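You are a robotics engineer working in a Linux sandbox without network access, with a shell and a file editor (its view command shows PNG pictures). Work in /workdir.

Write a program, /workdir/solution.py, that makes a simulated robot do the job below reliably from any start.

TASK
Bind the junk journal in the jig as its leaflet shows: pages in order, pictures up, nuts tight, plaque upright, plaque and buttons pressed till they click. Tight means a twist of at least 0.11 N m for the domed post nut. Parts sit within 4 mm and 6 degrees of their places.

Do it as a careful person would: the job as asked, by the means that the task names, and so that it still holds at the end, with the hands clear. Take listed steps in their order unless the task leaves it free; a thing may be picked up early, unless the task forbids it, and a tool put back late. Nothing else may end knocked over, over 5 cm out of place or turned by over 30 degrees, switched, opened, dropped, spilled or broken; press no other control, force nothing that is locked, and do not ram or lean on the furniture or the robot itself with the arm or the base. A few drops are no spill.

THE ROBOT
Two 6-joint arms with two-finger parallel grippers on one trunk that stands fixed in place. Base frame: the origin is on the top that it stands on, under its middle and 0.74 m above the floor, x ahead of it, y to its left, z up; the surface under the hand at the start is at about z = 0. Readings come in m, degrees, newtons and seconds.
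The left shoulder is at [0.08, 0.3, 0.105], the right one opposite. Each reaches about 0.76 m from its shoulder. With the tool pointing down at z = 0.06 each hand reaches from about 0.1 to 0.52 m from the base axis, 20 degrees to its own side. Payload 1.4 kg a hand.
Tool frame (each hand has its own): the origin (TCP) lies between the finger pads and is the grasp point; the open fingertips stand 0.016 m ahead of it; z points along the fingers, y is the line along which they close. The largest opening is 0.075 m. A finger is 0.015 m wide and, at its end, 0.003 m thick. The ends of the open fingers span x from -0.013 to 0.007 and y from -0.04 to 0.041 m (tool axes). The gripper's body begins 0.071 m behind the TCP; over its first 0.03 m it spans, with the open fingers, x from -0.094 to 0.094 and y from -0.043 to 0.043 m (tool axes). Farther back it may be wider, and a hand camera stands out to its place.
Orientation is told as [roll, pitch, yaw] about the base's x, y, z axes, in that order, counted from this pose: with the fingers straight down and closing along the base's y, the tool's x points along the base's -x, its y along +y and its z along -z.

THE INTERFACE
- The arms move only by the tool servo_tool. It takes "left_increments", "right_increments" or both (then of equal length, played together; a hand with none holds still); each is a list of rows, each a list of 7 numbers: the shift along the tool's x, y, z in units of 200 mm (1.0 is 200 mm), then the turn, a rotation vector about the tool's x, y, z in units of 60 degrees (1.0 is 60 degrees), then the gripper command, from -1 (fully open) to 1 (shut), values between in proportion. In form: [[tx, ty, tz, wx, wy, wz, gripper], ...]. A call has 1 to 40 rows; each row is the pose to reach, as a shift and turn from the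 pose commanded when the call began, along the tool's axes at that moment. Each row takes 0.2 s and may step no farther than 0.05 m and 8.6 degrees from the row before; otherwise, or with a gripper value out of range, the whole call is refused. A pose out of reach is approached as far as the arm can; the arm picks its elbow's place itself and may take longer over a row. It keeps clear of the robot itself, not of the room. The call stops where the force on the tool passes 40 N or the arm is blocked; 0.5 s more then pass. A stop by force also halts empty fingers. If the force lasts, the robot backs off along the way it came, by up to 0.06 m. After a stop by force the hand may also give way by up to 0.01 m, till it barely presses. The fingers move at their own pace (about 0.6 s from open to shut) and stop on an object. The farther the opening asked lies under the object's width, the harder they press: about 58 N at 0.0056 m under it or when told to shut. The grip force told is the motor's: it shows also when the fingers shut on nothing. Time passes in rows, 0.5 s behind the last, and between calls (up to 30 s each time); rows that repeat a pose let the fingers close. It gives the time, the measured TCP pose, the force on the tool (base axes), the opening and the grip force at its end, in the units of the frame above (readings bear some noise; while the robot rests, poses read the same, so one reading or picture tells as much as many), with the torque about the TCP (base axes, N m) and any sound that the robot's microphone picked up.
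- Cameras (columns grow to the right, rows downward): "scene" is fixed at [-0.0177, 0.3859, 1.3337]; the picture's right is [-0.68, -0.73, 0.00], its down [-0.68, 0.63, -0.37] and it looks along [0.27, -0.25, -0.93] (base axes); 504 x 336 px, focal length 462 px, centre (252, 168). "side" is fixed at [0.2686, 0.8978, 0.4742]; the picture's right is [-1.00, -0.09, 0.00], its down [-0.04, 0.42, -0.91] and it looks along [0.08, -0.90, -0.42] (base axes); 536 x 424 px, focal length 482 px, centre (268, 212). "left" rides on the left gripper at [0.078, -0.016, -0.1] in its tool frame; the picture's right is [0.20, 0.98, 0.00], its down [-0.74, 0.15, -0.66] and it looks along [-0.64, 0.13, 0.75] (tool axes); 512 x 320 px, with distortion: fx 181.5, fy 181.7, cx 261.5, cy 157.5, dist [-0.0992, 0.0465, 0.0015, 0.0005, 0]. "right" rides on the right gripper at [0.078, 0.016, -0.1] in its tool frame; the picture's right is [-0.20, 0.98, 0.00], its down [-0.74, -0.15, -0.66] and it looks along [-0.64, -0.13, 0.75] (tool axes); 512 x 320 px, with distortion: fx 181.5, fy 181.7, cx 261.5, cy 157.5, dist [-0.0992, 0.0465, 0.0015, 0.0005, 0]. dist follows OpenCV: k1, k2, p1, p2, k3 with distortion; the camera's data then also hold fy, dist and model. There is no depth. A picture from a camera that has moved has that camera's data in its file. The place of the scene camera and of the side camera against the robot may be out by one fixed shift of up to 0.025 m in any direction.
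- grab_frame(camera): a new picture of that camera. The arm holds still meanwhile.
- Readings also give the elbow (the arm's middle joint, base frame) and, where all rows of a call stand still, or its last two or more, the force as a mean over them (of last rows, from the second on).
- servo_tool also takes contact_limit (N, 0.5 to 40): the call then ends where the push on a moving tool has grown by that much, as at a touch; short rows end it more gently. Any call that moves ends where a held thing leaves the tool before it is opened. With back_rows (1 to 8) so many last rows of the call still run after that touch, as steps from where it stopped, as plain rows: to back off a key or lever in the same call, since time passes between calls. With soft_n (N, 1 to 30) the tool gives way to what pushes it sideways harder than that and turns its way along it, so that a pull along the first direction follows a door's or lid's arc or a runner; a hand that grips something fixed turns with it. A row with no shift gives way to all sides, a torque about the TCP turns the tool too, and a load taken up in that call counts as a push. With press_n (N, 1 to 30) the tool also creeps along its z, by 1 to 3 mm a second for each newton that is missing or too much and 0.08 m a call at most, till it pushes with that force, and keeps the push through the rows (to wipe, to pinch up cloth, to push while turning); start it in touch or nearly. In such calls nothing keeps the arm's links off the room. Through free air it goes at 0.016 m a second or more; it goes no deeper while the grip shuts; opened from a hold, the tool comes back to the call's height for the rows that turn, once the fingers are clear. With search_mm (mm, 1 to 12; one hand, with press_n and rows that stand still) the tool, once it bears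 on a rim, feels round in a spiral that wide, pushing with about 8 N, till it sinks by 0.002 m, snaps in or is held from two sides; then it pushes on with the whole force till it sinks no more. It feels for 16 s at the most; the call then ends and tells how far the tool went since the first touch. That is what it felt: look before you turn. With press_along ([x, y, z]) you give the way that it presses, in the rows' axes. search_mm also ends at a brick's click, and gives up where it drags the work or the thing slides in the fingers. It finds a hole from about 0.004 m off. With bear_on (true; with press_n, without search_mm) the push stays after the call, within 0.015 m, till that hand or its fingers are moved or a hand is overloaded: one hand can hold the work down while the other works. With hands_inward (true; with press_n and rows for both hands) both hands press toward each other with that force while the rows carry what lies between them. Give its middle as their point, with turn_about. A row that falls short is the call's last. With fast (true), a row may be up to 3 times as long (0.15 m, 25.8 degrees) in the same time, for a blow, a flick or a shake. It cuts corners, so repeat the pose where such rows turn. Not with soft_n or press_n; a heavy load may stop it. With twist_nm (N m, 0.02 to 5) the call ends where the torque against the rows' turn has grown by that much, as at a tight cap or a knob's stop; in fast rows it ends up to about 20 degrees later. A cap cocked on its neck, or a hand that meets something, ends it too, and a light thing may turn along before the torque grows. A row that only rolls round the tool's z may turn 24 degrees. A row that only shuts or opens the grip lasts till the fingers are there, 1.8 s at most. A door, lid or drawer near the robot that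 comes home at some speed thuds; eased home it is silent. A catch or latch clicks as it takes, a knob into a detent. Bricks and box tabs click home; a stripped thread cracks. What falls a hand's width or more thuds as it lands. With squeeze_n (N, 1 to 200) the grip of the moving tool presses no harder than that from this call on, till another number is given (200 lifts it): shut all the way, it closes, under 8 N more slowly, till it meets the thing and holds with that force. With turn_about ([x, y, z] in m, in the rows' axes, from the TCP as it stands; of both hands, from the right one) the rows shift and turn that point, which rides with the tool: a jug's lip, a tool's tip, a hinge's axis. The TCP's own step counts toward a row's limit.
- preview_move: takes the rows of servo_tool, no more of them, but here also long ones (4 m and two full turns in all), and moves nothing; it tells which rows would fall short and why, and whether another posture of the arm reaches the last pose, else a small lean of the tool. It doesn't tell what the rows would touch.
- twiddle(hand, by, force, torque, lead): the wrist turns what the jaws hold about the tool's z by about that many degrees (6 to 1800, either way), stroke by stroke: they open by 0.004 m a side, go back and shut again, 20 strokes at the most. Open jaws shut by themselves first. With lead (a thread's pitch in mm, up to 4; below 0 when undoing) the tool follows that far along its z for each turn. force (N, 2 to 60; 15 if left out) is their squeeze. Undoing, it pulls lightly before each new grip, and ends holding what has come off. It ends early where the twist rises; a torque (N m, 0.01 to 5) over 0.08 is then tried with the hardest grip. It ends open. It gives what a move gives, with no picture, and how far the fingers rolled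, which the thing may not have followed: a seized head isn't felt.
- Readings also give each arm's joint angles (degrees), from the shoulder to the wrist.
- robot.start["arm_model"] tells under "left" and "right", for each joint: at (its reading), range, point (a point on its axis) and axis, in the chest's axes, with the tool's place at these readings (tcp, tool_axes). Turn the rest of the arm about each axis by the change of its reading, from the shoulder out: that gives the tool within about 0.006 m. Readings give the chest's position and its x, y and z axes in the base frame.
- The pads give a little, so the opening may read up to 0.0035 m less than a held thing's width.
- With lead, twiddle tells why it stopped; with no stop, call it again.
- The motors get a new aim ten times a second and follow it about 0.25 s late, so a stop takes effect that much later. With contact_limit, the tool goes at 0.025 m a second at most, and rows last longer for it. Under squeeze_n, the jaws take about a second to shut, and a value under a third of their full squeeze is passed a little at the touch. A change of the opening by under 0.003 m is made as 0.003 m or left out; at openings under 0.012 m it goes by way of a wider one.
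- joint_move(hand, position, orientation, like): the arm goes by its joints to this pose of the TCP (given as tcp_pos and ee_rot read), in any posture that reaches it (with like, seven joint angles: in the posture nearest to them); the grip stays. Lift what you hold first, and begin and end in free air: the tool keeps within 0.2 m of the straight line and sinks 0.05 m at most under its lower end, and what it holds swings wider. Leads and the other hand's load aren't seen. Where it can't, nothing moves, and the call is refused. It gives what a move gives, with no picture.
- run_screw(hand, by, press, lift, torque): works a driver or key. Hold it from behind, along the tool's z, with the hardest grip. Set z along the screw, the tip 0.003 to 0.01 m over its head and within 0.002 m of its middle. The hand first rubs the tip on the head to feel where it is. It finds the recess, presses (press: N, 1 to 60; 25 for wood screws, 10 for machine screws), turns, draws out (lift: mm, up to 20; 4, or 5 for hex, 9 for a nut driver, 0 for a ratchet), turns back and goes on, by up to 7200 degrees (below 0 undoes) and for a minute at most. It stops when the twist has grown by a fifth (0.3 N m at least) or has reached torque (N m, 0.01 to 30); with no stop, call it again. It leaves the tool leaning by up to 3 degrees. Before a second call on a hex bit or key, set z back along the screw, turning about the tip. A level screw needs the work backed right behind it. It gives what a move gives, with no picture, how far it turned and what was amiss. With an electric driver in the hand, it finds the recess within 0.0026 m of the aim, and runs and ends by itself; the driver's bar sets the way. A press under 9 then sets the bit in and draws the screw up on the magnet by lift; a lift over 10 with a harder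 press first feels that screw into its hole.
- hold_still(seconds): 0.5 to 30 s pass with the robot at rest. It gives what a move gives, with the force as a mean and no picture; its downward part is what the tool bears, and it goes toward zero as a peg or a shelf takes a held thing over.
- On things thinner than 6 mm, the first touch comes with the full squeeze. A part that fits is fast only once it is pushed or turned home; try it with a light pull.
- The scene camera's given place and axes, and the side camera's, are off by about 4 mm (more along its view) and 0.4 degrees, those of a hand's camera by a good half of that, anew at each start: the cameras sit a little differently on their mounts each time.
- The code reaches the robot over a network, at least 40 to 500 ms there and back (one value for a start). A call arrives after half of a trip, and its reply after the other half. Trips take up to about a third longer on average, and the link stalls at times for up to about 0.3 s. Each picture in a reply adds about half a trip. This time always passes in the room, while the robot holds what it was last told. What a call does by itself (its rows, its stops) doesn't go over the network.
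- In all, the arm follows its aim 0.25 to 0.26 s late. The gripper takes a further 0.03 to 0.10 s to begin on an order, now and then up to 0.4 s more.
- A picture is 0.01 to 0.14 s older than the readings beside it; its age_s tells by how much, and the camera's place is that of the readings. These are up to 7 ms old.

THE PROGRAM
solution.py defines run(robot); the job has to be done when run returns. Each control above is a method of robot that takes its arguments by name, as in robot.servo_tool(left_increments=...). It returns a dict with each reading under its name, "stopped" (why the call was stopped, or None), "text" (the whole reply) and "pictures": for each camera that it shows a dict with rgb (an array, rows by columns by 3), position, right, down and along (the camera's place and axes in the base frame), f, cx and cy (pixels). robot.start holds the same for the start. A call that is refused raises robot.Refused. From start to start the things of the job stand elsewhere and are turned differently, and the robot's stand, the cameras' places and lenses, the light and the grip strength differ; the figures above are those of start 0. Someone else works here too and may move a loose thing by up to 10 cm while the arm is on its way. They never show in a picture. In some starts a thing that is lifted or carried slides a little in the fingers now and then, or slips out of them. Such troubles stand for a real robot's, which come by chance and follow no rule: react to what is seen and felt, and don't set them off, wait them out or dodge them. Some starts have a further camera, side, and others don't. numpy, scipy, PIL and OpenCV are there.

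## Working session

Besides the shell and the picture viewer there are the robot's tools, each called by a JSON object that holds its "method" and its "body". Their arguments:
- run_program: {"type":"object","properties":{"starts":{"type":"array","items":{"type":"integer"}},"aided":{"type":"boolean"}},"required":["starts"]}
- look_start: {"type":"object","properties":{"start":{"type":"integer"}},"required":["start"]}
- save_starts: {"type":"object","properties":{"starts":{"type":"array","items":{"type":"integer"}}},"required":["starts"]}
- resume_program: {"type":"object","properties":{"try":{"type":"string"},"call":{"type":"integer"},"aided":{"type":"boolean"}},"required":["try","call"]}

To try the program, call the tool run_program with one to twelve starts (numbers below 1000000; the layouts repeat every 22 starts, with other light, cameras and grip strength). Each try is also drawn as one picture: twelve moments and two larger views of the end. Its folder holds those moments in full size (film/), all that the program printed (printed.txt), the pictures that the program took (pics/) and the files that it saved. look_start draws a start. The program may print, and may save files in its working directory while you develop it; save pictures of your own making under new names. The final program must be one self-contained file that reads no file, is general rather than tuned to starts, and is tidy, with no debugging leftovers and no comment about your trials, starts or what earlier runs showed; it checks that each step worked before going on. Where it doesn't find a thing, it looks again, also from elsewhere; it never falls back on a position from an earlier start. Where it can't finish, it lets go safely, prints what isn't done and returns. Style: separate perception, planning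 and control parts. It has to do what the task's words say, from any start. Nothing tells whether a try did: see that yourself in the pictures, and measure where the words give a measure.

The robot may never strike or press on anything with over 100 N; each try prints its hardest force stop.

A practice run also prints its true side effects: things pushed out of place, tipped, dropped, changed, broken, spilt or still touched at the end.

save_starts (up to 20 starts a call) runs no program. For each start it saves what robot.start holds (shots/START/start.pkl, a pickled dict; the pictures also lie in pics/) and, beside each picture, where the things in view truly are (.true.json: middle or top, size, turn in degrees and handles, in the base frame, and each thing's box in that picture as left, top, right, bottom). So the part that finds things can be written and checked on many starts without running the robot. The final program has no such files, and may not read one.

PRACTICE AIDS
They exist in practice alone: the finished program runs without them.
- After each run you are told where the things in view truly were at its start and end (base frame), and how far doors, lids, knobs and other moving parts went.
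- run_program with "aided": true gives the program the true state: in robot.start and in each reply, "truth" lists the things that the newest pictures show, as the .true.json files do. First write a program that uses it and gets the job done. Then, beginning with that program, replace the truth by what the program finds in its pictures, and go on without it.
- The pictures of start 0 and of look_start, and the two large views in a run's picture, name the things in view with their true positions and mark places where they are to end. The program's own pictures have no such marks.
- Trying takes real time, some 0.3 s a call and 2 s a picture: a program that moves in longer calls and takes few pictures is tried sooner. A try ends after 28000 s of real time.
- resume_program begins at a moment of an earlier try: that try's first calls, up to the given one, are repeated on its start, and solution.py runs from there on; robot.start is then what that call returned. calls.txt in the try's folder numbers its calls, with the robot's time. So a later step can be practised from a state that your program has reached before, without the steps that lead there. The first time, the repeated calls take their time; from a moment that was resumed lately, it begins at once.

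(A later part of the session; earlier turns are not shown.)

```bash
cd /workdir && cat src/h_sheets.py src/d_planning.py
```

```text
# =============================================================================
# The job: pages and cover
# =============================================================================


class Watch:
    """A hand that stands still over the jig, its camera's pose fixed by the jig itself."""

    def __init__(self, place, arm):
        view = arm.look()
        fit = locate_jig(view, place.bench)
        show(fit, "jig")  #DBG
        if fit.match > GOOD_MATCH - 0.08:
            place.learn(arm, view, fit)
        self.arm, self.drift = arm, view.T @ inverse(arm.tool @ arm.model.mount)

    def look(self):
        view = self.arm.look()
        view.T = self.drift @ view.T
        return view


class Sheet:
    """Brings one sheet from the rack onto the posts."""

    def __init__(self, place, name):
        self.place, self.bench, self.arms, self.name = place, place.bench, place.arms, name
        self.slot = min(slot for slot in self.bench.leans if SLOTS[slot] == name)
        self.hold = self.wanted = self.tilt = self.layer = self.watch = self.push = None
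        self.picks, self.lays = [], 0

    @property
    def holder(self):
        return self.arms[self.hold.hand]

    def taken(self, hold):
        self.hold = hold
        self.holder.load = sheet_balls(self.name, inverse(hold.T))

    def let_go(self, width):
        self.holder.grip(width)
        self.holder.load, self.hold = NO_BALLS, None

    def bind(self):
        persist(self.pick, self.leave_in_rack, 5)
        persist(self.lay, self.lift_clear, 5)
        persist(self.push_down, lambda: self.place.back_off(self.layer), 3)
        self.bench.laid.append(self.name)

    def leave_in_rack(self):
        """After a pick that failed: lets the sheet be, and looks anew where the rack is."""
        if self.slot in self.bench.leans:
            if self.hold:
                self.let_go(SHEET_OPENING)
            for arm in (self.arms[hold.hand] for hold in self.picks[-1:]):
                arm.grip(SHEET_OPENING)
                self.place.back_off(arm)
                self.place.travel(arm, PARKED, open_rack=True)
            self.place.find_rack()

    def lift_clear(self):
        """After a pass or a lay that failed: parts the hands, and lifts the sheet off the posts."""
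        if self.hold is None:
            return
        holder, free = self.holder, self.arms[other(self.hold.hand)]
        free.grip(0.02)
        self.place.back_off(free)
        holder.check_load()
        if holder.tool[2, 3] < POST_TOP + 0.025:
            holder.glide(shifted(holder.tool, 0.025 * Z), free=False)

    def pick(self):
        bench = self.bench
        if self.hold:
            return
        (hold, way_out), (self.wanted, self.tilt) = plan_sheet(self.place.rig.models, bench, self.slot, self.picks)
        self.picks.append(hold)
        arm = self.arms[hold.hand]
        ready = backed(bench.sheet_in(self.slot) @ hold.T)
        arm.grip(SHEET_OPENING)
        self.place.make_way(arm, [ready, *(bench.rack @ upright_in(self.slot) @ T @ hold.T for T in (pose(), way_out))])
        self.place.travel(arm, arm.model.joints(ready), open_rack=True)
        view = arm.look()
        rack = locate_rack(view, bench)
        show(rack, "rack")  #DBG
        fit = locate_in_rack(view, bench, rack.T, self.slot)
        show(fit, "slot", self.slot)  #DBG
        if min(rack.match, fit.match + 0.05) < GOOD_MATCH:
            raise Trouble(f"the {self.name} sheet isn't where it was")
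        bench.rack, sheet = level(rack.T), fit.T
        arm.glide(backed(sheet @ hold.T, 0.03))
        arm.glide(sheet @ hold.T, step=0.005)
        arm.grip(0)
        if not arm.holding or arm.opening > sheet_size(self.name)[2] + 0.002:
            raise Trouble(f"the fingers missed the {self.name} sheet")
        self.taken(Hold(arm.hand, clamped(inverse(sheet) @ arm.tool)))
        upright = rack.T @ upright_in(self.slot)
        self.draw_out(upright)
        del bench.leans[self.slot]
        arm.glide(upright @ way_out @ self.hold.T, step=0.012)
        show_view(arm.look(), "out")  #DBG

    def draw_out(self, upright):
        """Lifts the sheet from its slot; one that sticks is pulled harder while the free hand holds the rack down."""
        arm, helper = self.holder, self.arms[other(self.hold.hand)]
        arm.glide(upright @ pose(0.002 * X) @ self.hold.T, step=0.004, free=False)
        if self.pull(upright, 0.012, 0.0008, 3):
            return
        arm.glide(shifted(arm.tool, -0.002 * Z), free=False)
        space = self.place.rig.space(helper, obstacles(self.bench, open_rack=True))
        above, on = plan_hold_down(space, self.bench, self.slot)
        helper.grip(0.0)
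        self.place.travel(helper, helper.model.joints(above), make_way=False, open_rack=True)
        helper.glide(on, step=0.005, free=False)
        helper.push(helper.goal, apply(on, FINGER_REACH * Z), 15)
        note("held down", helper.reply[helper.hand + "_wrist_force"], (inverse(self.bench.rack) @ on)[:3, 2:].T)  #DBG
        try:
            if not self.pull(upright, 0.028, 0.004, 9):
                raise Trouble(f"the {self.name} sheet sticks in its slot")
        except Trouble:
            arm.glide(shifted(arm.tool, -0.002 * Z), free=False)
            raise
        finally:
            helper.glide(on, above, free=False)
            self.place.travel(helper, PARKED, make_way=False, open_rack=True)

    def pull(self, upright, lead, more, tries):
        """Pulls the sheet up with the command `lead` ahead; where it stalls, it is rocked and pulled by `more`."""
        arm, foot = self.holder, pose(-sheet_size(self.name)[0] / 2 * X)
        stalls, before = 0, -1.0
        while stalls <= tries:
            risen = (inverse(upright @ foot) @ arm.tool @ inverse(self.hold.T) @ foot)[0, 3]
            note("risen", risen, "stalls", stalls, *(a.reply[a.hand + "_wrist_force"] for a in self.arms.values()), arm.reply[arm.hand + "_wrist_torque"])  #DBG
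            if risen > SLOT_LIFT - 0.004:
                return True
            stalls, before = stalls + (risen < before + 0.003), max(risen, before)
            lifted, sway = upright @ pose((risen + lead + more * stalls) * X) @ foot, min(1.5 * stalls, 5)
            rocking = [lifted @ pose(R=turn(Z, angle)) @ inverse(foot) for angle in ((sway, -sway, 0) if sway else (0,))]
            arm.glide(*(sheet @ self.hold.T for sheet in rocking), step=0.004, free=False)
        return False

    def locate(self, view, slip, doubt):
        """Finds the held sheet in a picture, also if it has slid in the fingers."""
        guess, pinch = self.holder.tool @ inverse(clamped(self.hold.T)), self.hold.T[:3, 3]
        fit = locate_held(view, self.name, guess, pinch, slip, doubt)
        if fit.match < GOOD_MATCH + 0.1:
            fit = max(fit, locate_held(view, self.name, guess, pinch, 0.01, doubt), key=lambda fit: fit.match)
        show(fit, "held_" + self.name)  #DBG
        if fit.match < GOOD_MATCH - 0.05:
            raise Trouble(f"the {self.name} sheet isn't seen in the {self.hold.hand} hand")
        return fit.T

    def pass_on(self, holds):
        giver, taker = self.holder, self.arms[other(self.hold.hand)]
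        near = {hand: arm.q for hand, arm in self.arms.items()}
        sheet, hold = plan_pass(self.place.rig.models, self.bench, self.name, self.hold, holds, near)
        self.place.travel(giver, giver.model.joints(sheet @ self.hold.T))
        taker.grip(0.02)
        sheet = giver.tool @ inverse(self.hold.T)
        ready = taker.model.joints(backed(sheet @ hold.T))
        eye = unit((taker.model.tool(ready) @ taker.model.mount - sheet)[:3, 3])
        points = apply(sheet, [0 * Z, *sheet_corners(self.name)])
        sights = [Sight(points, eye + 1.5 * side * sheet[:3, 2], 25, (0.15, 0.22)) for side in (-1, 1)]
        sheet = self.locate(self.place.look_from(taker, sights, ready), 0.004, 0.002)
        self.taken(Hold(giver.hand, clamped(inverse(sheet) @ giver.tool)))
        self.place.travel(taker, taker.model.joints(backed(sheet @ hold.T)), make_way=False)
        taker.glide(sheet @ hold.T, step=0.006)
        taker.grip(0)
        if not taker.holding:
            raise Trouble(f"the {taker.hand} hand missed the {self.name} sheet")
        self.let_go(0.02)
        self.taken(Hold(taker.hand, clamped(inverse(sheet) @ taker.tool)))
        giver.withdraw(0.045)

    def over(self, height, tilt, aside=(0, 0)):
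        """The tool's pose that has the holes on the posts' lines at that height."""
        return shifted(over_posts(self.bench, self.name, height, tilt), (*aside, 0)) @ self.hold.T

    def suits(self):
        """Whether the sheet is held about as the lay needs it."""
        shift, degrees = apart(self.hold.T, self.wanted.T)
        return self.hold.hand == self.wanted.hand and shift < 0.009 and degrees < 8

    def lay(self):
        if self.hold is None:
            return
        self.lays += 1
        for passes in range(5):
            if self.suits() and (passes or self.lays % 2):
                break
            self.pass_on(next_holds(self.name, self.hold, self.wanted))
        self.layer, tilt = self.holder, self.tilt
        self.push = plan_push(self.layer.model, self.bench, self.over(POST_TOP + 0.005, tilt))
        self.watch = self.take_up_watch(tilt, self.push)
        self.thread(self.watch, tilt)
        self.let_go(0.01 + sheet_size(self.name)[2])
        self.layer.withdraw(0.032)
        self.layer.glide(shifted(self.layer.tool, 0.025 * Z))

    def take_up_watch(self, tilt, push):
        """Puts the free hand's camera over the posts, and then the sheet under it."""
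        place, bench, layer, watcher = self.place, self.bench, self.holder, self.arms[other(self.hold.hand)]
        high, hover = POST_TOP + 0.03, POST_TOP + 0.005
        postures = layer.model.joints(np.array([self.over(high, tilt), self.over(hover, tilt), push[0]]))
        if not joint_room(postures).min() > 0:
            raise Trouble(f"the {self.name} sheet can't be brought over the posts in this hold")
        place.travel(layer, waiting_posture(Space(layer.model, layer.carried, obstacles(bench)), bench, postures[0]))
        there = np.vstack([layer.balls()]
                          + [np.vstack(arm_balls(layer.model, q, hand_balls(layer.hand, 0.02))) for q in postures])
        points = apply(over_posts(bench, self.name, hover, tilt), [0.013 * Y, *POSTS, *POSTS, *sheet_corners(self.name)])
        sight = Sight(np.vstack([points, jig_points(bench)]), Z + 0.15 * Y, 12, (0.14, 0.22))
        space = Space(watcher.model, hand_balls(watcher.hand, 0), obstacles(bench, jig_top=high + 0.005), there)
        watcher.grip(0.0)
        place.travel(watcher, best_viewpoint(space, watcher.q, [sight]))
        watch = Watch(place, watcher)
        place.travel(layer, postures[0], make_way=False, jig_top=stack_top(bench.laid))
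        return watch

    def holes(self, watch, slip=0.0015):
        """Where the held sheet's holes are, from the posts' feet."""
        sheet = self.locate(watch.look(), slip, 0.0012)
        self.taken(Hold(self.hold.hand, inverse(sheet) @ self.holder.tool))
        holes = apply(inverse(self.bench.jig) @ sheet, sheet_holes(self.name) - sheet_size(self.name)[2] / 2 * Z) - POSTS
        note("holes", (holes.ravel() * 1e3).round(1))  #DBG
        return holes

    def thread(self, watch, tilt):
        """Lowers the sheet onto the posts, and stirs it round on their tips till both are through."""
        layer, hover, low = self.holder, POST_TOP + 0.004 + stagger(tilt), release_height(self.bench, tilt)
        self.holes(watch, 0.004)
        for _ in range(4):
            for _ in range(5):
                layer.glide(self.over(hover + 0.008, tilt), step=0.005)
                layer.glide(self.over(hover, tilt), step=0.002)
                if np.linalg.norm(self.holes(watch)[:, :2], axis=1).max() < 0.0011:
                    break
            for radius in (0, 0.0012, 0.002, 0.003):
                circle = [radius * turn(Z, angle)[:2, 1] for angle in range(0, 405, 45) if radius]
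                layer.glide(*(self.over(low, tilt, aside) for aside in (*circle, (0, 0))), step=0.0015, free=False)
                holes = self.holes(watch)
                if holes[:, 2].max() < POST_TOP - 0.0025 and np.linalg.norm(holes[:, :2], axis=1).max() < 0.002:
                    return
        raise Trouble(f"the {self.name} sheet doesn't go onto the posts")

    def push_down(self):
        """Pushes the sheet down the posts with shut fingers, and checks by touch and by sight that it lies there."""
        arm, (above, down) = self.layer, self.push
        arm.grip(0.0)
        self.place.travel(arm, arm.model.joints(above), make_way=False, jig_top=POST_TOP)
        arm.glide(down, step=0.005, free=False)
        note("push short", (arm.shortfall * 1e3).round(1))  #DBG
        short = -arm.shortfall[2]
        arm.glide(above)
        flat = over_posts(self.bench, self.name, stack_top(self.bench.laid), (0, 0))
        fit = Fit([self.watch.look()], sheet_shape(self.name), flat, freedoms((0.001, 0.001, 0.001), (0.5, 0.5, 0.7))).search(500)
        show(fit, "laid", self.name, (apply(inverse(self.bench.jig) @ fit.T, sheet_holes(self.name)) - POSTS).ravel() * 1000)  #DBG
        if short > 0.009 or fit.match < 0.1:
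            raise Trouble(f"the {self.name} sheet doesn't lie flat on the stack")
# =============================================================================
# Planning: collision model and paths
# =============================================================================

FINGER_BALLS = np.array([
    [0.000, 0.000, 0.011, 0.005], [-0.007, 0.000, 0.010, 0.005], [0.001, 0.000, -0.003, 0.006],
    [-0.014, 0.000, -0.004, 0.006], [0.000, 0.001, -0.017, 0.007], [-0.023, 0.001, -0.015, 0.007],
    [-0.002, 0.004, -0.032, 0.009], [-0.020, 0.004, -0.032, 0.009], [-0.038, 0.003, -0.029, 0.009],
    [-0.058, 0.006, -0.043, 0.011], [-0.006, 0.011, -0.051, 0.014], [-0.032, 0.011, -0.051, 0.014],
    [-0.083, 0.008, -0.051, 0.013]])
TIP_BALLS = np.array([[x, radius, z, radius] for z, radius, back in ((0.0145, 0.0015, -0.0065), (0.008, 0.002, -0.0125),
                                                                     (0.0, 0.0022, -0.019), (-0.009, 0.0025, -0.028))
                      for x in np.linspace(back, 0.007 - radius, 4)])
BODY_BALLS = np.array(
    [[x, y, -0.083, 0.019] for x in (-0.075, -0.04, -0.005) for y in (-0.024, 0.024)]
    + [[-0.044, 0, -0.11, 0.032], [-0.044, 0, -0.14, 0.031], [-0.044, 0, -0.17, 0.033], [-0.083, 0, -0.105, 0.018],
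       [0.0, 0, -0.122, 0.011], [0.027, 0, -0.12, 0.011], [0.054, 0, -0.117, 0.012]])
WRIST_BALLS = np.array([[0, 0, 0, 0.04], [0.037, 0, 0.02, 0.035], [WRIST_LINK, 0, 0.068, 0.042]])
FOREARM_BALLS = np.array([[x, 0, 0.06, 0.034] for x in np.linspace(0, 0.21, 6)] + [[0, 0, 0.02, 0.05]])
UPPER_ARM_BALLS = np.array([[0, 0, z, 0.038] for z in np.linspace(0, 0.22, 6)])
NO_BALLS = np.zeros((0, 4))


def hand_balls(hand, opening):
    """Balls (x, y, z, radius) that cover a hand, in its tool frame; the fingers come first."""
    finger = FINGER_BALLS + [0, opening / 2, 0, 0]
    camera = [[0.086, 0.016 * MIRROR[hand], -0.11, 0.019]]
    return np.vstack([finger, finger * [1, -1, 1, 1], BODY_BALLS, camera])


def fine_hand_balls(hand, *openings):
    """The same with the fingertips as slender as they are, at each of the openings."""
    fingers = np.vstack([TIP_BALLS + [0, opening / 2, 0, 0] for opening in openings])
    rest = hand_balls(hand, max(openings))
    return np.vstack([fingers, fingers * [1, -1, 1, 1], rest[rest[:, 2] < -0.01]])


def placed(T, balls):
    """Balls carried by the pose or poses T."""
    centres = balls[:, :3] @ np.swapaxes(T[..., :3, :3], -1, -2) + T[..., None, :3, 3]
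    return np.concatenate([centres, np.broadcast_to(balls[:, 3:], centres.shape[:-1] + (1,))], -1)


def ball_gap(a, b):
    """Least gap between two sets of balls, per leading index."""
    square = (a[..., :3] ** 2).sum(-1)[..., :, None] + (b[..., :3] ** 2).sum(-1)[..., None, :] \
        - 2 * a[..., :3] @ np.swapaxes(b[..., :3], -1, -2)
    return (np.sqrt(np.maximum(square, 0)) - a[..., :, None, 3] - b[..., None, :, 3]).min((-1, -2))


class Box:
    """An obstacle: pose of its middle and its half sizes."""

    def __init__(self, T, half):
        self.T, self.half = T, np.asarray(half, float)

    def gap(self, balls):
        d = np.abs((balls[..., :3] - self.T[:3, 3]) @ self.T[:3, :3]) - self.half
        outside = np.sqrt((np.maximum(d, 0) ** 2).sum(-1))
        return (outside + np.minimum(d.max(-1), 0) - balls[..., 3]).min(-1)


def arm_balls(model, q, carried):
    """Balls of the hand (with its load) and wrist, of the forearm, and of the upper arm with the foot."""
    upper, fore, wrist, tool = model.links(q)
    foot = placed(model.foot, np.array([[*arm_base(model.hand)[:2], z, 0.04] for z in (0.02, 0.06)]))
    inner = placed(upper, UPPER_ARM_BALLS)
    inner = np.concatenate([inner, np.broadcast_to(foot, inner.shape[:-2] + foot.shape)], -2)
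    return np.concatenate([placed(tool, carried), placed(wrist, WRIST_BALLS)], -2), placed(fore, FOREARM_BALLS), inner


class Space:
    """The room in which one arm moves: boxes, the other arm, and the arm itself."""

    def __init__(self, model, carried, boxes, other_balls=None, own_gap=0.016):
        self.model, self.carried, self.boxes, self.other_balls, self.own_gap = model, carried, boxes, other_balls, own_gap

    def gaps(self, q):
        """Clearance (m) to each obstacle for postures q (n, 6), as an array (n, obstacles)."""
        outer, fore, inner = arm_balls(self.model, np.nan_to_num(q), self.carried)
        moving = np.concatenate([outer, fore, inner[..., 2:len(UPPER_ARM_BALLS), :]], -2)
        gaps = [box.gap(moving) for box in self.boxes]
        gaps.append(ball_gap(outer, inner) - self.own_gap)
        gaps.append(ball_gap(outer[..., :len(self.carried), :], fore[..., :-3, :]))
        if self.other_balls is not None:
            gaps.append(ball_gap(moving, self.other_balls))
        return np.stack(gaps, -1)

    def clearance(self, q):
        return np.where(joint_room(q) > 0, self.gaps(q).min(-1), -1.0)

    def route(self, start, goal, margin=0.025):
        """Postures that lead from start to goal; the margin shrinks only as far as the two ends demand."""
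        ends = np.array([start, goal])
        end_gaps, end_tools = self.gaps(ends) - 0.002, self.model.tool(ends)

        def free(q):
            tools = self.model.tool(q)
            need = np.full((len(q), end_gaps.shape[1]), margin)
            for gap, tool in zip(end_gaps, end_tools):
                away = np.linalg.norm(tools[:, :3, 3] - tool[:3, 3], axis=1)
                need = np.minimum(need, gap + 0.2 * np.maximum(away - 0.02, 0)[:, None])
            return (self.gaps(q) >= need).all(1) & (joint_room(q) > min(2, joint_room(ends).min() - 1))

        def leg(a, b):
            steps = int(np.abs((b - a) * [1, 1, 1, 0.7, 0.6, 0.4]).max() / 1.5) + 2
            return a + (b - a) * np.linspace(0, 1, steps)[1:, None]

        def open_between(a, b):
            q = leg(a, b)
            return free(q[len(q) // 2::6]).all() and free(q).all()

        way = [start, goal] if open_between(start, goal) else self.grow_trees(start, goal, leg, free)
        short, i = [way[0]], 0
        while i < len(way) - 1:
            i = next(j for j in range(len(way) - 1, i, -1) if j == i + 1 or open_between(way[i], way[j]))
            short.append(way[i])
        return short

    def paced(self, way):
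        """One posture for each row along the way; the rows are short where things are near."""
        q = np.vstack([way[0]] + [np.linspace(a, b, int(np.abs(b - a).max()) + 2)[1:] for a, b in zip(way, way[1:])])
        tools = self.model.tool(q)
        steps = inverse(tools[:-1]) @ tools[1:]
        shift, angle = np.linalg.norm(steps[:, :3, 3], axis=1), np.linalg.norm(rotation_vector(steps[:, :3, :3]), axis=1)
        longest = np.clip(0.6 * ndimage.minimum_filter1d(self.gaps(q[1:]).min(1), 7), 0.009, 0.045)
        cost = np.max([(shift + 0.08 * angle) / longest, shift / 0.035, np.degrees(angle) / 6,
                       np.abs(np.diff(q, axis=0)).max(1) / 9], axis=0)
        total = np.r_[0, np.cumsum(cost + 1e-9)]
        marks = np.r_[np.linspace(0, total[-1], int(total[-1]) + 2)[1:-1], total[-1] - min(0.2, total[-1] / 4), total[-1]]
        return np.stack([np.interp(marks, total, column) for column in q.T], 1)

    def grow_trees(self, start, goal, leg, free):
        """Two random trees, grown from both ends till they meet."""
        rng = np.random.default_rng(0)
        trees = [([start], [-1]), ([goal], [-1])]
        low, high = JOINT_RANGE[:, 0] + [60, 30, 25, 5, 8, 4], JOINT_RANGE[:, 1] - [80, 40, 15, 3, 8, 4]

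        def extend(tree, target):
            nodes, parents = tree
            near = int(np.argmin(np.linalg.norm((np.array(nodes) - target) * [1, 1, 1, 0.6, 0.5, 0.3], axis=1)))
            q = leg(nodes[near], target)
            good = free(q)
            count = len(q) if good.all() else int(np.argmin(good)) - 1
            if count > 0:
                nodes.append(q[count - 1])
                parents.append(near)
            return count > 0, count == len(q)

        def branch(tree):
            nodes, parents = tree
            way, i = [], len(nodes) - 1
            while i >= 0:
                way.append(nodes[i])
                i = parents[i]
            return way

        for n in range(1200):
            a, b = trees[n % 2], trees[1 - n % 2]
            centre = a[0][rng.integers(len(a[0]))] if n % 3 else start + (goal - start) * rng.random()
            spread = min(8 + n / 2, 40) * np.array([0.7, 1, 1, 1, 1, 0.8])
            if extend(a, np.clip(centre + rng.normal(size=6) * spread, low, high))[0] and extend(b, a[0][-1])[1]:
                return branch(trees[0])[::-1] + branch(trees[1])[1:]
        raise Trouble(f"no free way for the {self.model.hand} arm")


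def straight_way(model, start, T, step):
    """Postures that take the tool straight from where it is at `start` to T."""
    origin = model.tool(start)
    d = difference(origin, T)
    count = int(max(norm(d[:3]) / step, norm(d[3:]) / min(8 * step, 0.1))) + 1
    return model.joints(np.array([origin @ nudge(d * n / count) for n in range(1, count + 1)]))
```

```bash
cd /workdir && cat src/c_things.py src/e_plans.py
```

```text
# =============================================================================
# Perception: the things of the job
# =============================================================================

TABLE, WOOD, DARK_WOOD, BRASS = (185, 175, 158), (185, 130, 80), (80, 55, 45), (150, 110, 45)
LEDGER, CARD, MAROON, GOLD = (190, 175, 130), (215, 205, 190), (60, 22, 28), (200, 160, 80)
GOOD_MATCH = 0.3

JIG_SIZE = np.array([0.1628, 0.1226, 0.04])
COVER_SIZE = np.array([0.142, 0.102, 0.004])
PAGE_SIZE = np.array([0.136, 0.096, 0.001])
LINING, POST_TOP, POST_DIAMETER = 0.044, 0.071, 0.0045
POSTS = np.array([[-0.04, 0.038, 0.0], [0.04, 0.038, 0.0]])
STUDS = np.array([[0.028, -0.01, 0.0], [-0.008, -0.01, 0.0], [-0.04, -0.01, 0.0]])

SHEETS = {"ledger": LEDGER, "green": (30, 95, 55), "yellow": (200, 170, 45), "blue": (50, 70, 110),
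          "purple": (75, 40, 125), "pink": (205, 140, 160), "red": (135, 25, 30), "cover": (75, 24, 34)}
LEAFLET_ORDER = ["blue", "ledger", "red", "green", "ledger", "pink", "ledger", "yellow", "purple", "ledger", "cover"]
SLOTS = ["ledger"] * 4 + ["green", "yellow", "blue", "purple", "pink", "red", "cover"]
SLOT_PITCH, SLOT_RISE, LEAN = 0.0254, 0.004, 6.0
RACK_SIZE = np.array([0.286, 0.116, 0.045])


def sheet_size(name):
    return COVER_SIZE if name == "cover" else PAGE_SIZE


def sheet_holes(name):
    return POSTS if name == "cover" else POSTS - 0.002 * Y


def sheet_solid(name, T=np.eye(4), shade=1.0):
    """A page or the front cover: x runs to its top, y to its holes, z out of its picture."""
    kind, back = (Block, SHEETS[name]) if name == "cover" else (Card, LEDGER if name == "ledger" else CARD)
    return kind(T[:3, 3], sheet_size(name), shade * np.array(back), tuple(shade * c for c in SHEETS[name]), T[:3, :3])


def sheet_shape(name):
    """A sheet with its holes and the border that is printed on it."""
    size = sheet_size(name)
    face = size[2] / 2 * Z
    shape = [sheet_solid(name)] + [Round(hole + side * face, 0.0057, 2e-5, UNKNOWN) for hole in sheet_holes(name) for side in (-1, 1)]
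    if name in ("green", "blue", "purple", "red"):
        shape.append(Frame(face, (size - 0.0054) * [1, 1, 0], UNKNOWN))
    if name == "blue":
        shape.append(Block(face, (*(size[:2] - 0.0125), 1e-5), CARD))
    return shape


def sheet_corners(name):
    return np.array(list(itertools.product((-1, 0, 1), (-1, 1), (0,)))) * sheet_size(name) / 2


def stack_top(laid):
    return LINING + sum(sheet_size(name)[2] for name in laid)


def jig_shape(laid=()):
    """The jig with the back cover, its posts, and the sheets that lie on it."""
    fences = [((0, 0.0554), (0.12, 0.0086)), ((0, -0.0554), (0.12, 0.0086)),
              ((0.0754, 0), (0.0086, 0.08)), ((-0.0754, 0), (0.0086, 0.08))]
    top = stack_top(laid)
    shape = [Block((0, 0, JIG_SIZE[2] / 2), JIG_SIZE, WOOD), Block((0, 0, LINING - 0.002), COVER_SIZE, MAROON, LEDGER)]
    shape += [Block((*at, 0.042), (*size, 0.004), DARK_WOOD) for at, size in fences]
    shape += [post_solid(post, top) for post in POSTS]
    if laid:
        name, size = laid[-1], (*sheet_size(laid[-1])[:2], top - LINING)
        middle = (0, (POSTS - sheet_holes(name))[0, 1], (top + LINING) / 2)
        shape.append(Block(middle, size, LEDGER, SHEETS[name], edges=name == "cover"))
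    if "cover" in laid:
        shape += [Block((0, -0.0111, top), (0.121, 0.0652, 1e-4), GOLD), Block((0, 0.0239, top), (0.123, 0.0048, 2e-4), CARD)]
        shape += [stud_solid(stud, top) for stud in STUDS]
    return shape


def post_solid(post, top):
    return Round(post + (POST_TOP + top) / 2 * Z, POST_DIAMETER, POST_TOP - top, BRASS)


def stud_solid(stud, top):
    return Round(stud + (top + 0.0004) * Z, 0.0093, 0.0005, (85, 62, 25))


def slot_pose(slot, lean=LEAN):
    """Where a sheet stands in the rack's frame."""
    foot = pose(((slot - 5) * SLOT_PITCH, 0, 0.006 + slot * SLOT_RISE), turn(Y, lean - 90))
    return foot @ pose(X * sheet_size(SLOTS[slot])[0] / 2)


def upright_in(slot):
    """Where a sheet stands free of both walls of its slot."""
    return pose(0.001 * X) @ slot_pose(slot, 0.0)


def rack_shape(leans):
    """The rack with the sheets that are left in it; `leans` maps their slots to their lean."""
    wedge = Wedge((0, 0, RACK_SIZE[2] / 2), RACK_SIZE, SLOT_RISE / SLOT_PITCH, (85, 52, 38))
    return [wedge] + [sheet_solid(SLOTS[slot], slot_pose(slot, lean), 0.7) for slot, lean in leans.items()]


def find_on_table(view, shape, area, yaws, pixels):
    """The best fit of a shape that stands somewhere in the area, or None."""
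    loose = freedoms((0.008, 0.008, 0.003), (0, 0, 3))
    fits = [Fit([view], shape, T, loose, behind=TABLE).search(300) for T in scan(view, shape, area, yaws, TABLE, pixels)]
    return max(fits, key=lambda fit: fit.support.sum(), default=None)


def level(T, height=0.0):
    """The pose set level at that height."""
    return flat_pose((T[0, 3], T[1, 3], height), yaw_of(T))


def locate_jig(view, bench, shift=0.003, degrees=0.7, around=()):
    """Fits the jig, given the doubt about the camera's pose."""
    loose = camera_freedoms(view, bench.jig, shift, degrees)
    fit = Fit([view], jig_shape(bench.laid), bench.jig, loose, [*bench.solids()[1:], *around], TABLE)
    return fit.search(3000 if shift > 0.005 else 700)


def locate_rack(view, bench, shift=0.002):
    """Fits the rack, given the doubt about its place."""
    loose = np.vstack([freedoms((shift, shift, 0), (0, 0, 250 * shift)), camera_freedoms(view, bench.rack, 0.002, 0.5)])
    return Fit([view], rack_shape(bench.leans), bench.rack, loose, bench.solids()[:1], TABLE).search(1000)


def search_rack(view, bench):
    """The best fit of the rack at or round its last place, and how its sheets lean in that fit."""
    found = [(locate_rack(view, bench, 0.008), bench.leans)]
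    if found[0][0].match < GOOD_MATCH + 0.1:
        area, yaws = [(middle - 0.11, middle + 0.11) for middle in bench.rack[:2, 3]], yaw_of(bench.rack) + np.arange(-30, 31, 5)
        for lean in (LEAN, -LEAN):
            leans = dict.fromkeys(bench.leans, lean)
            found.append((find_on_table(view, rack_shape(leans), area, yaws, 10), leans))
    return max((each for each in found if each[0]), key=lambda each: each[0].support.sum())


def locate_in_rack(view, bench, rack, slot):
    """Fits one sheet, which may lean either way in its slot, given the rack's pose as this view shows it."""
    name, rest = SLOTS[slot], {k: lean for k, lean in bench.leans.items() if k != slot}
    loose = freedoms((0.0005, 0.0015, 0.001), (0, 4, 0), pivot=-X * sheet_size(name)[0] / 2)
    return Fit([view], [sheet_solid(name, shade=0.7)], rack @ slot_pose(slot, bench.leans[slot]), loose,
               [(rack, rack_shape(rest))]).search(500)


def locate_held(view, name, guess, pinch, slip, doubt, around=()):
    """Fits a sheet held at `pinch` (its own frame), which may have slid by `slip`; the hand's place is in `doubt`."""
    loose = freedoms((slip, slip, doubt), (400 * doubt, 400 * doubt, 700 * slip), pivot=pinch)
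    return Fit([view], sheet_shape(name), guess, loose, around).search(1500 if slip > 0.002 else 600)
# =============================================================================
# Planning: obstacles, places to look from, and holds on the sheets
# =============================================================================

SHEET_OPENING = 0.014
STAND_OFF = 0.04
SLOT_LIFT = 0.028
HAND_GAP = 0.022


def obstacles(bench, jig_top=None, open_rack=False, without_slot=None, floor=0.022, leaflet=0.19):
    """Boxes round all that stands on the table; `floor` covers the small things that lie about."""
    x, y = bench.jig[:2, 3]
    if jig_top is None:
        jig_top = max([POST_TOP + 0.006] + [part.T[2, 3] + PART_SIZES[part.kind][2] for part in bench.mounted])
    slope = turn(Y, -55)
    boxes = [Box(pose((0, 0, floor - 1)), (5, 5, 1)),
             Box(pose((0, y - 1.565, 0)), (5, 1, 5)),
             Box(pose(), (0.05, 0.05, 0.065)),
             Box(pose((-0.1, 0, 0.5)), (0.133, 0.035, 0.5)),
             Box(pose((x + leaflet, y + 0.51, 0) + slope @ (0.17, 0, -0.05), slope), (0.17, 0.7, 0.05)),
             Box(pose((x + 0.05, y + 0.44, 0)), (0.14, 0.085, 0.05)),
             Box(pose((x, y + 0.78, 0)), (0.11, 0.19, 0.1)),
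             Box(bench.jig, (*JIG_SIZE[:2] / 2, jig_top))]
    rise = turn(Y, -np.degrees(np.arctan(SLOT_RISE / SLOT_PITCH)))
    if bench.rack is None:
        return boxes + [Box(pose((x + 0.03, y - 0.25, 0)), (0.24, 0.16, 0.19))]
    boxes.append(Box(bench.rack @ pose((0, 0, RACK_SIZE[2]), rise) @ pose(-0.05 * Z), (0.147, 0.058, 0.05)))
    if open_rack:
        boxes += [Box(bench.sheet_in(slot), sheet_size(SLOTS[slot]) / 2) for slot in bench.leans if slot != without_slot]
    elif bench.leans:
        first, last = (slot_pose(slot)[:3, 3] for slot in (min(bench.leans), max(bench.leans)))
        boxes.append(Box(bench.rack @ pose((first + last) / 2, rise), (norm(last - first) / 2 + 0.022, 0.051, 0.072)))
    return boxes


def sheet_balls(name, T):
    """Balls that cover a sheet with the pose T."""
    x, y = sheet_size(name)[:2] / 2 - 0.007
    return placed(T, np.array([(a, b, 0, 0.01) for a in np.linspace(-x, x, 7) for b in np.linspace(-y, y, 5)]))


def effort(a, b):
    """How far apart postures are, in units of about a quarter turn."""
    return np.linalg.norm((a - b) * [1, 1, 1, 0.7, 0.7, 0.5], axis=-1) / 90


def blocked(eyes, points, balls):
    """For each eye (n, 3) and point (n, k, 3): whether a ball stands between them."""
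    rays, centres = points - eyes[:, None], balls[:, :3] - eyes[:, None]
    length = np.linalg.norm(rays, axis=-1, keepdims=True)
    along = rays @ centres.transpose(0, 2, 1) / length
    inside = balls[:, 3] ** 2 - (centres ** 2).sum(-1)[:, None] + along ** 2
    return ((inside > 0) & (along > 0.03) & (along < length)).any(-1)


class Sight(NamedTuple):
    """What a camera should see, and from where: within `cone` degrees of the line `towards` from the first point."""
    points: np.ndarray
    towards: np.ndarray
    cone: float
    distances: tuple


def viewpoints(space, sight, seed, margin=0.025, count=8000):
    """Postures from which the hand's camera has about that sight, and the merit of each."""
    rng, model, points, towards = np.random.default_rng(seed), space.model, sight.points, unit(sight.towards)
    slant = rng.uniform(0, 1, count) ** 0.7 * rng.choice([1, 1, 2], count)
    tips = np.radians(np.minimum(sight.cone * slant, 100))[:, None]
    away = np.cos(tips) * towards + np.sin(tips) * unit(np.cross(towards, rng.normal(size=(count, 3))))
    distance = rng.uniform(*sight.distances, count)
    eyes = points[0] + away * distance[:, None]
    along = unit(points.mean(0) - eyes)
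    across = unit(np.cross(along, rng.normal(size=(count, 3))))
    axes = np.stack([across, np.cross(along, across), along], -1)
    cameras = pose(eyes, axes @ turns(0, -rng.uniform(-5, 30, count)) @ turns(1, rng.uniform(-40, 40, count)))
    q = model.joints(cameras @ inverse(model.mount))
    merit = np.minimum(joint_room(q), 12) / 40 - 0.5 * slant ** 2 - 0.8 * np.log(distance / sight.distances[0])
    q, cameras, merit = (part[joint_room(q) > 3] for part in (q, cameras, merit))
    local = (points - cameras[:, None, :3, 3]) @ cameras[:, :3, :3]
    seen = (np.abs(local[..., :2]) < local[..., 2:] * [1.35, 0.85]).all(-1)
    seen &= ~blocked(np.zeros((len(q), 3)), local, placed(inverse(model.mount), space.carried))
    best = np.argsort(-merit - 4 * seen.mean(1) - seen[:, 0])[:500]
    q, eyes, seen, merit = q[best], cameras[best, :3, 3], seen[best], merit[best]
    if space.other_balls is not None:
        seen &= ~blocked(eyes, np.broadcast_to(points, seen.shape + (3,)), space.other_balls)
    free = space.clearance(q) > margin
    return q[free], (merit + 4 * seen.mean(1) + seen[:, 0])[free]


def best_viewpoint(space, near, sights, shun=(), seed=0):
    """A good posture for one of the sights, near the posture `near` and unlike those in `shun`."""
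    q, merit = (np.concatenate(part) for part in zip(*(viewpoints(space, sight, seed) for sight in sights)))
    if not len(q):
        raise Trouble(f"the {space.model.hand} hand finds no place to look from")
    merit = merit - 0.25 * effort(q, near)
    if len(shun):
        merit += 2 * np.minimum(effort(q[:, None], np.array(shun)).min(1), 0.6)
    return q[np.argmax(merit)]


def jig_points(bench):
    corners = np.array(list(itertools.product((-0.5, 0, 0.5), (-0.5, 0.5), (1,)))) * JIG_SIZE
    return apply(bench.jig, np.vstack([LINING * Z, corners, POSTS + POST_TOP * Z]))


def edge_hold(point, angle, side):
    """Tool pose in a sheet's frame for a pinch at `point`; the fingers come from the direction `angle`."""
    c, s = np.cos(np.radians(angle)), np.sin(np.radians(angle))
    z, x = np.array([-c, -s, 0]), side * np.array([-s, c, 0])
    return pose((*point, 0), np.stack([x, np.cross(z, x), z], 1))


def clamped(T):
    """A measured pinch, put back into the sheet's plane, where the fingers keep it."""
    return edge_hold(T[:2, 3], np.degrees(np.arctan2(-T[1, 2], -T[0, 2])), -np.sign(T[2, 1]))


def edge_holds(name):
    """Pinches all round a sheet."""
    x, y = sheet_size(name)[:2] / 2 - 0.004
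    places = [((a, side * y), side * 90) for side in (-1, 1) for a in (-0.048, -0.025, 0, 0.025, 0.04, 0.052)]
    places += [((side * x, b), 90 - side * 90) for side in (-1, 1) for b in (-0.032, 0, 0.032)]
    return np.array([edge_hold(point, outward + slant, side)
                     for point, outward in places for slant in range(-40, 41, 10) for side in (-1, 1)])


def backed(T, distance=STAND_OFF):
    return T @ pose(-distance * Z)


def ease(space, poses, enough=0.02):
    """How well the arm takes each row of poses (n, k, 4, 4): 1 is with room to spare, below 0 is not at all."""
    q = space.model.joints(poses)
    room = np.minimum(joint_room(q), (np.nan_to_num(q[..., 2]) - 25) / 2)
    result = np.minimum((room.min(1) - 2) / 12, 1)
    result[np.abs(np.diff(np.nan_to_num(q), axis=1)).max((1, 2), initial=0) > 60] = -1
    able = result > 0
    if able.any():
        gap = space.clearance(q[able].reshape(-1, 6)).reshape(able.sum(), -1).min(1) / enough
        result[able] = np.minimum(result[able], gap) + 0.1 * np.minimum(gap, 2)
    return result


def slim(balls):
    """A hand's balls with the fingers counted as thinner, for work in which they must come near things."""
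    balls = balls.copy()
    balls[:2 * len(FINGER_BALLS), 3] -= 0.007
    return balls


class Hold(NamedTuple):
    """A hand and its tool's pose in the frame of the thing that it holds."""
    hand: str
    T: np.ndarray


def post_boxes(bench):
    return [Box(bench.jig @ pose(hole), (0.002, 0.002, POST_TOP)) for hole in POSTS]


def pick_options(model, bench, slot):
    """Ways to take a sheet from the rack: merit, hold, and where the sheet leaves to, from upright in its slot."""
    name, sheet, holds = SLOTS[slot], bench.sheet_in(slot), edge_holds(SLOTS[slot])
    boxes = obstacles(bench, jig_top=stack_top(bench.laid), open_rack=True, without_slot=slot) + post_boxes(bench)
    hand, upright = slim(hand_balls(model.hand, SHEET_OPENING)), bench.rack @ upright_in(slot)
    space, lift = Space(model, hand, boxes), pose(SLOT_LIFT * X)
    merits = ease(space, np.stack([backed(sheet @ holds), sheet @ holds], 1))
    space.carried = slim(hand_balls(model.hand, 0))
    merits = np.minimum(merits, ease(space, np.stack([upright @ holds, upright @ lift @ holds], 1), 0.008))
    exits = pose([(0.16, 0, 0), (0.12, 0.115, 0), (0.07, 0.115, 0), (0.12, -0.115, 0), (0.07, -0.115, 0)])
    halfway = pose((exits[:, :3, 3] + lift[:3, 3]) / 2)
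    options = []
    for k in np.argsort(-merits)[:min(30, (merits > 0).sum())]:
        space.carried = np.vstack([slim(hand_balls(model.hand, 0)), sheet_balls(name, inverse(holds[k])) - [0, 0, 0, 0.009]])
        out = ease(space, upright @ np.stack([halfway, exits], 1) @ holds[k], 0.008)
        if out.max() > 0:
            merit = min(merits[k], out.max() + 0.2) - norm(holds[k, :3, 3])
            options.append((merit, Hold(model.hand, holds[k]), exits[np.argmax(out)]))
    return options


def plan_hold_down(space, bench, slot):
    """Poses over and on the rack's top for shut fingers that hold it down near a slot."""
    spots = np.array([(x, y, RACK_SIZE[2] + x * SLOT_RISE / SLOT_PITCH)
                      for x in (np.arange(len(SLOTS) - 1) - 4.5) * SLOT_PITCH for y in (-0.04, -0.02, 0, 0.02, 0.04)])
    attitudes = Rotation.random(2500, random_state=0).as_matrix()
    poses = bench.rack @ (pose(spots[:, None], attitudes[attitudes[:, 2, 2] < -0.6]) @ pose(-FINGER_REACH * Z)).reshape(-1, 4, 4)
    away = np.linalg.norm((poses[:, :3, 3] - bench.sheet_in(slot)[:3, 3])[:, :2], axis=1)
    poses, away = poses[away < 0.1], away[away < 0.1]
    space.carried = slim(hand_balls(space.model.hand, 0))
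    merits = ease(space, np.stack([backed(poses), backed(poses, 0.012)], 1))
    if merits.max() < 0.4:
        raise Trouble("there is no room to hold the rack down")
    folded = np.nan_to_num(np.maximum(space.model.joints(poses)[:, 2] - 135, 0))
    on = poses[np.argmax(2 * merits - 4 * away - poses[:, 2, 2] - folded / 40)]
    return backed(on), shifted(on, -0.003 * Z)


def over_posts(bench, name, height, tilt):
    """Pose of a sheet with its holes on the posts' lines and its underside there at that height, in the mean."""
    R = turn(Y, tilt[1]) @ turn(X, tilt[0])
    return bench.jig @ pose(POSTS.mean(0) + height * Z, R) @ pose(sheet_size(name)[2] / 2 * Z - sheet_holes(name).mean(0))


def stagger(tilt):
    """How far each hole of a tilted sheet lies above or below their mean."""
    return abs(np.sin(np.radians(tilt[1]))) * POSTS[1, 0]


def release_height(bench, tilt):
    return max(POST_TOP - 0.007, stack_top(bench.laid) + 0.012) - stagger(tilt)


def lay_options(model, bench, name):
    """Ways to bring a sheet onto the posts: merit, hold, and the sheet's tilt about x and y."""
    x, y = sheet_size(name)[:2] / 2 - 0.004
    ways = [((along - 0.004 * side + 0.008 * np.sin(np.radians(angle - 90)), y), angle, side)
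            for along in (0, 0.012) for angle in range(50, 146, 5) for side in (-1, 1)]
    ways += [((0.059, y), angle, 1) for angle in range(90, 126, 5)]
    holds = np.array([edge_hold(*way) for way in ways])
    space = Space(model, slim(hand_balls(model.hand, SHEET_OPENING)), obstacles(bench, jig_top=stack_top(bench.laid)) + post_boxes(bench))
    options = []
    for pitch in (0.0, 2.5, 5.0):
        spare = release_height(bench, (0, pitch)) - x * np.sin(np.radians(pitch)) - stack_top(bench.laid) - 0.001
        tilt = (min(10.0, np.degrees(spare / (y + 0.042))), pitch)
        low, high = (over_posts(bench, name, z, tilt) @ holds for z in (release_height(bench, tilt), POST_TOP + 0.03))
        merits = ease(space, np.stack([high, low, backed(low, 0.03)], 1), 0.008)
        merits -= pitch / 25 + 7 * np.abs(holds[:, 0, 3]) + 0.1 * np.abs(holds[:, 0, 2])
        options += [(merit, Hold(model.hand, T), tilt) for merit, T in zip(merits, holds) if merit > -0.3 and spare >= 0]
    return options


def waiting_posture(space, bench, high):
    """A posture like `high`, swung aside so far that the jig is open to view."""
    radius = norm(space.model.tool(high)[:2, 3] - arm_base(space.model.hand)[:2])
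    q = high + np.outer([1, -1], np.eye(6)[0]) * np.degrees(0.16 / radius)
    outward = -MIRROR[space.model.hand] * (space.model.tool(q)[:, 1, 3] - bench.jig[1, 3])
    return q[np.argmax(np.minimum(space.clearance(q), 0.03) + 0.05 * outward)]


def plan_push(model, bench, tool):
    """Poses over and on the stack for pushing it down between the posts, with the tool turned about as it is."""
    spot = apply(bench.jig, POSTS.mean(0))
    attitudes = np.array([turn(X, steep) @ turn(Z, swing) @ tool[:3, :3]
                          for steep in (10, 20, 30, 45, 60) for swing in (-20, -10, 0, 10, 20)])
    poses = np.stack([pose(spot + height * Z, attitudes) @ pose(-FINGER_REACH * Z)
                      for height in (POST_TOP + 0.016, stack_top(bench.laid) + 0.002)], 1)
    space = Space(model, hand_balls(model.hand, 0), obstacles(bench, jig_top=0.0) + post_boxes(bench))
    merits = ease(space, poses, 0.015) - 0.3 * np.nan_to_num(effort(model.joints(poses[:, 0]), model.joints(tool)))
    return poses[np.argmax(merits)]


def hand_room(hold, others):
    """Gap between a hand on a sheet and the other hand at each of the other holds, also as they come and go."""
    mine = np.vstack([placed(T, hand_balls(hold.hand, 0.02)) for T in (hold.T, backed(hold.T))])
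    theirs = hand_balls(other(hold.hand), 0.02)
    return np.minimum(ball_gap(placed(others, theirs), mine), ball_gap(placed(backed(others), theirs), mine))


def passes_needed(hold, wanted):
    if hold.hand == wanted.hand:
        return 2
    return 1 if hand_room(hold, wanted.T) > HAND_GAP else 3


def wear(hold, failed):
    """How many of the holds that have failed are like this one."""
    return sum(old.hand == hold.hand and apart(old.T, hold.T)[1] < 35 for old in failed)


def plan_sheet(models, bench, slot, failed=()):
    """The pick and the lay that together suit a sheet best, the pick unlike those that have failed."""
    picks = sorted(((merit - 0.4 * wear(hold, failed), hold, way_out) for hand in HANDS
                    for merit, hold, way_out in pick_options(models[hand], bench, slot)), key=lambda o: -o[0])
    lays = sorted((o for hand in HANDS for o in lay_options(models[hand], bench, SLOTS[slot])), key=lambda o: -o[0])
    if not picks or not lays:
        raise Trouble(f"the {SLOTS[slot]} sheet is out of reach")
    best, most = None, -np.inf
    for pick, lay in itertools.product(picks, lays[:40]):
        if min(pick[0], 0.9) + lay[0] - 0.15 > most:
            merit = min(pick[0], 0.9) + lay[0] - 0.15 * passes_needed(pick[1], lay[1])
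            if merit > most:
                best, most = (pick[1:], lay[1:]), merit
    return best


def next_holds(name, hold, wanted):
    """Holds for the free hand that bring the sheet one pass nearer to the wanted hold."""
    passes = passes_needed(hold, wanted)
    if passes == 1:
        return wanted.T[None]
    holds = edge_holds(name)
    room = hand_room(hold, holds)
    if passes == 2:
        room = np.minimum(room, hand_room(wanted, holds))
    return holds[room >= min(room.max(), 0.045)]


def plan_pass(models, bench, name, hold, holds, near, seed=0):
    """A pose of the sheet at which the free hand can take it with one of `holds`, and that hold."""
    rng, count, boxes = np.random.default_rng(seed), 30000, obstacles(bench)
    giver, taker = hold.hand, other(hold.hand)
    middle = np.array([0.3, 0.5 * bench.jig[1, 3] - 0.03, 0.25])
    attitudes = Rotation.random(count, random_state=seed).as_matrix()
    sheets = pose(middle + rng.normal(size=(count, 3)) * [0.04, 0.05, 0.04], attitudes)
    sheets = sheets[joint_room(models[giver].joints(sheets @ hold.T)) > 8]
    chosen = holds[rng.integers(len(holds), size=len(sheets))]
    q = {hand: models[hand].joints(np.stack([backed(sheets @ T), sheets @ T], 1))
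         for hand, T in ((giver, hold.T), (taker, chosen))}
    room = np.minimum(*(joint_room(q[hand]).min(1) for hand in HANDS))
    merit = np.minimum(room, 22) / 22 - 3 * np.linalg.norm(chosen[:, :3, 3], axis=1) \
        - 0.25 * sum(effort(q[hand][:, 1], near[hand]) for hand in HANDS)
    hands = {hand: hand_balls(hand, 0.02) for hand in HANDS}
    for k in np.argsort(-np.where(room > 6, merit, -99))[:min(200, (room > 6).sum())]:
        giving = np.vstack(arm_balls(models[giver], q[giver][k, 1], hands[giver]))
        if (min(box.gap(sheet_balls(name, sheets[k])) for box in boxes) > 0.03
                and Space(models[giver], hands[giver], boxes).clearance(q[giver][k]).min() > 0.025
                and Space(models[taker], hands[taker], boxes).clearance(q[taker][k]).min() > 0.025
                and Space(models[taker], hands[taker], [], giving).clearance(q[taker][k]).min() > HAND_GAP - 0.003):
            return sheets[k], Hold(taker, chosen[k])
    raise Trouble(f"no place to pass the {name} sheet from hand to hand")
```

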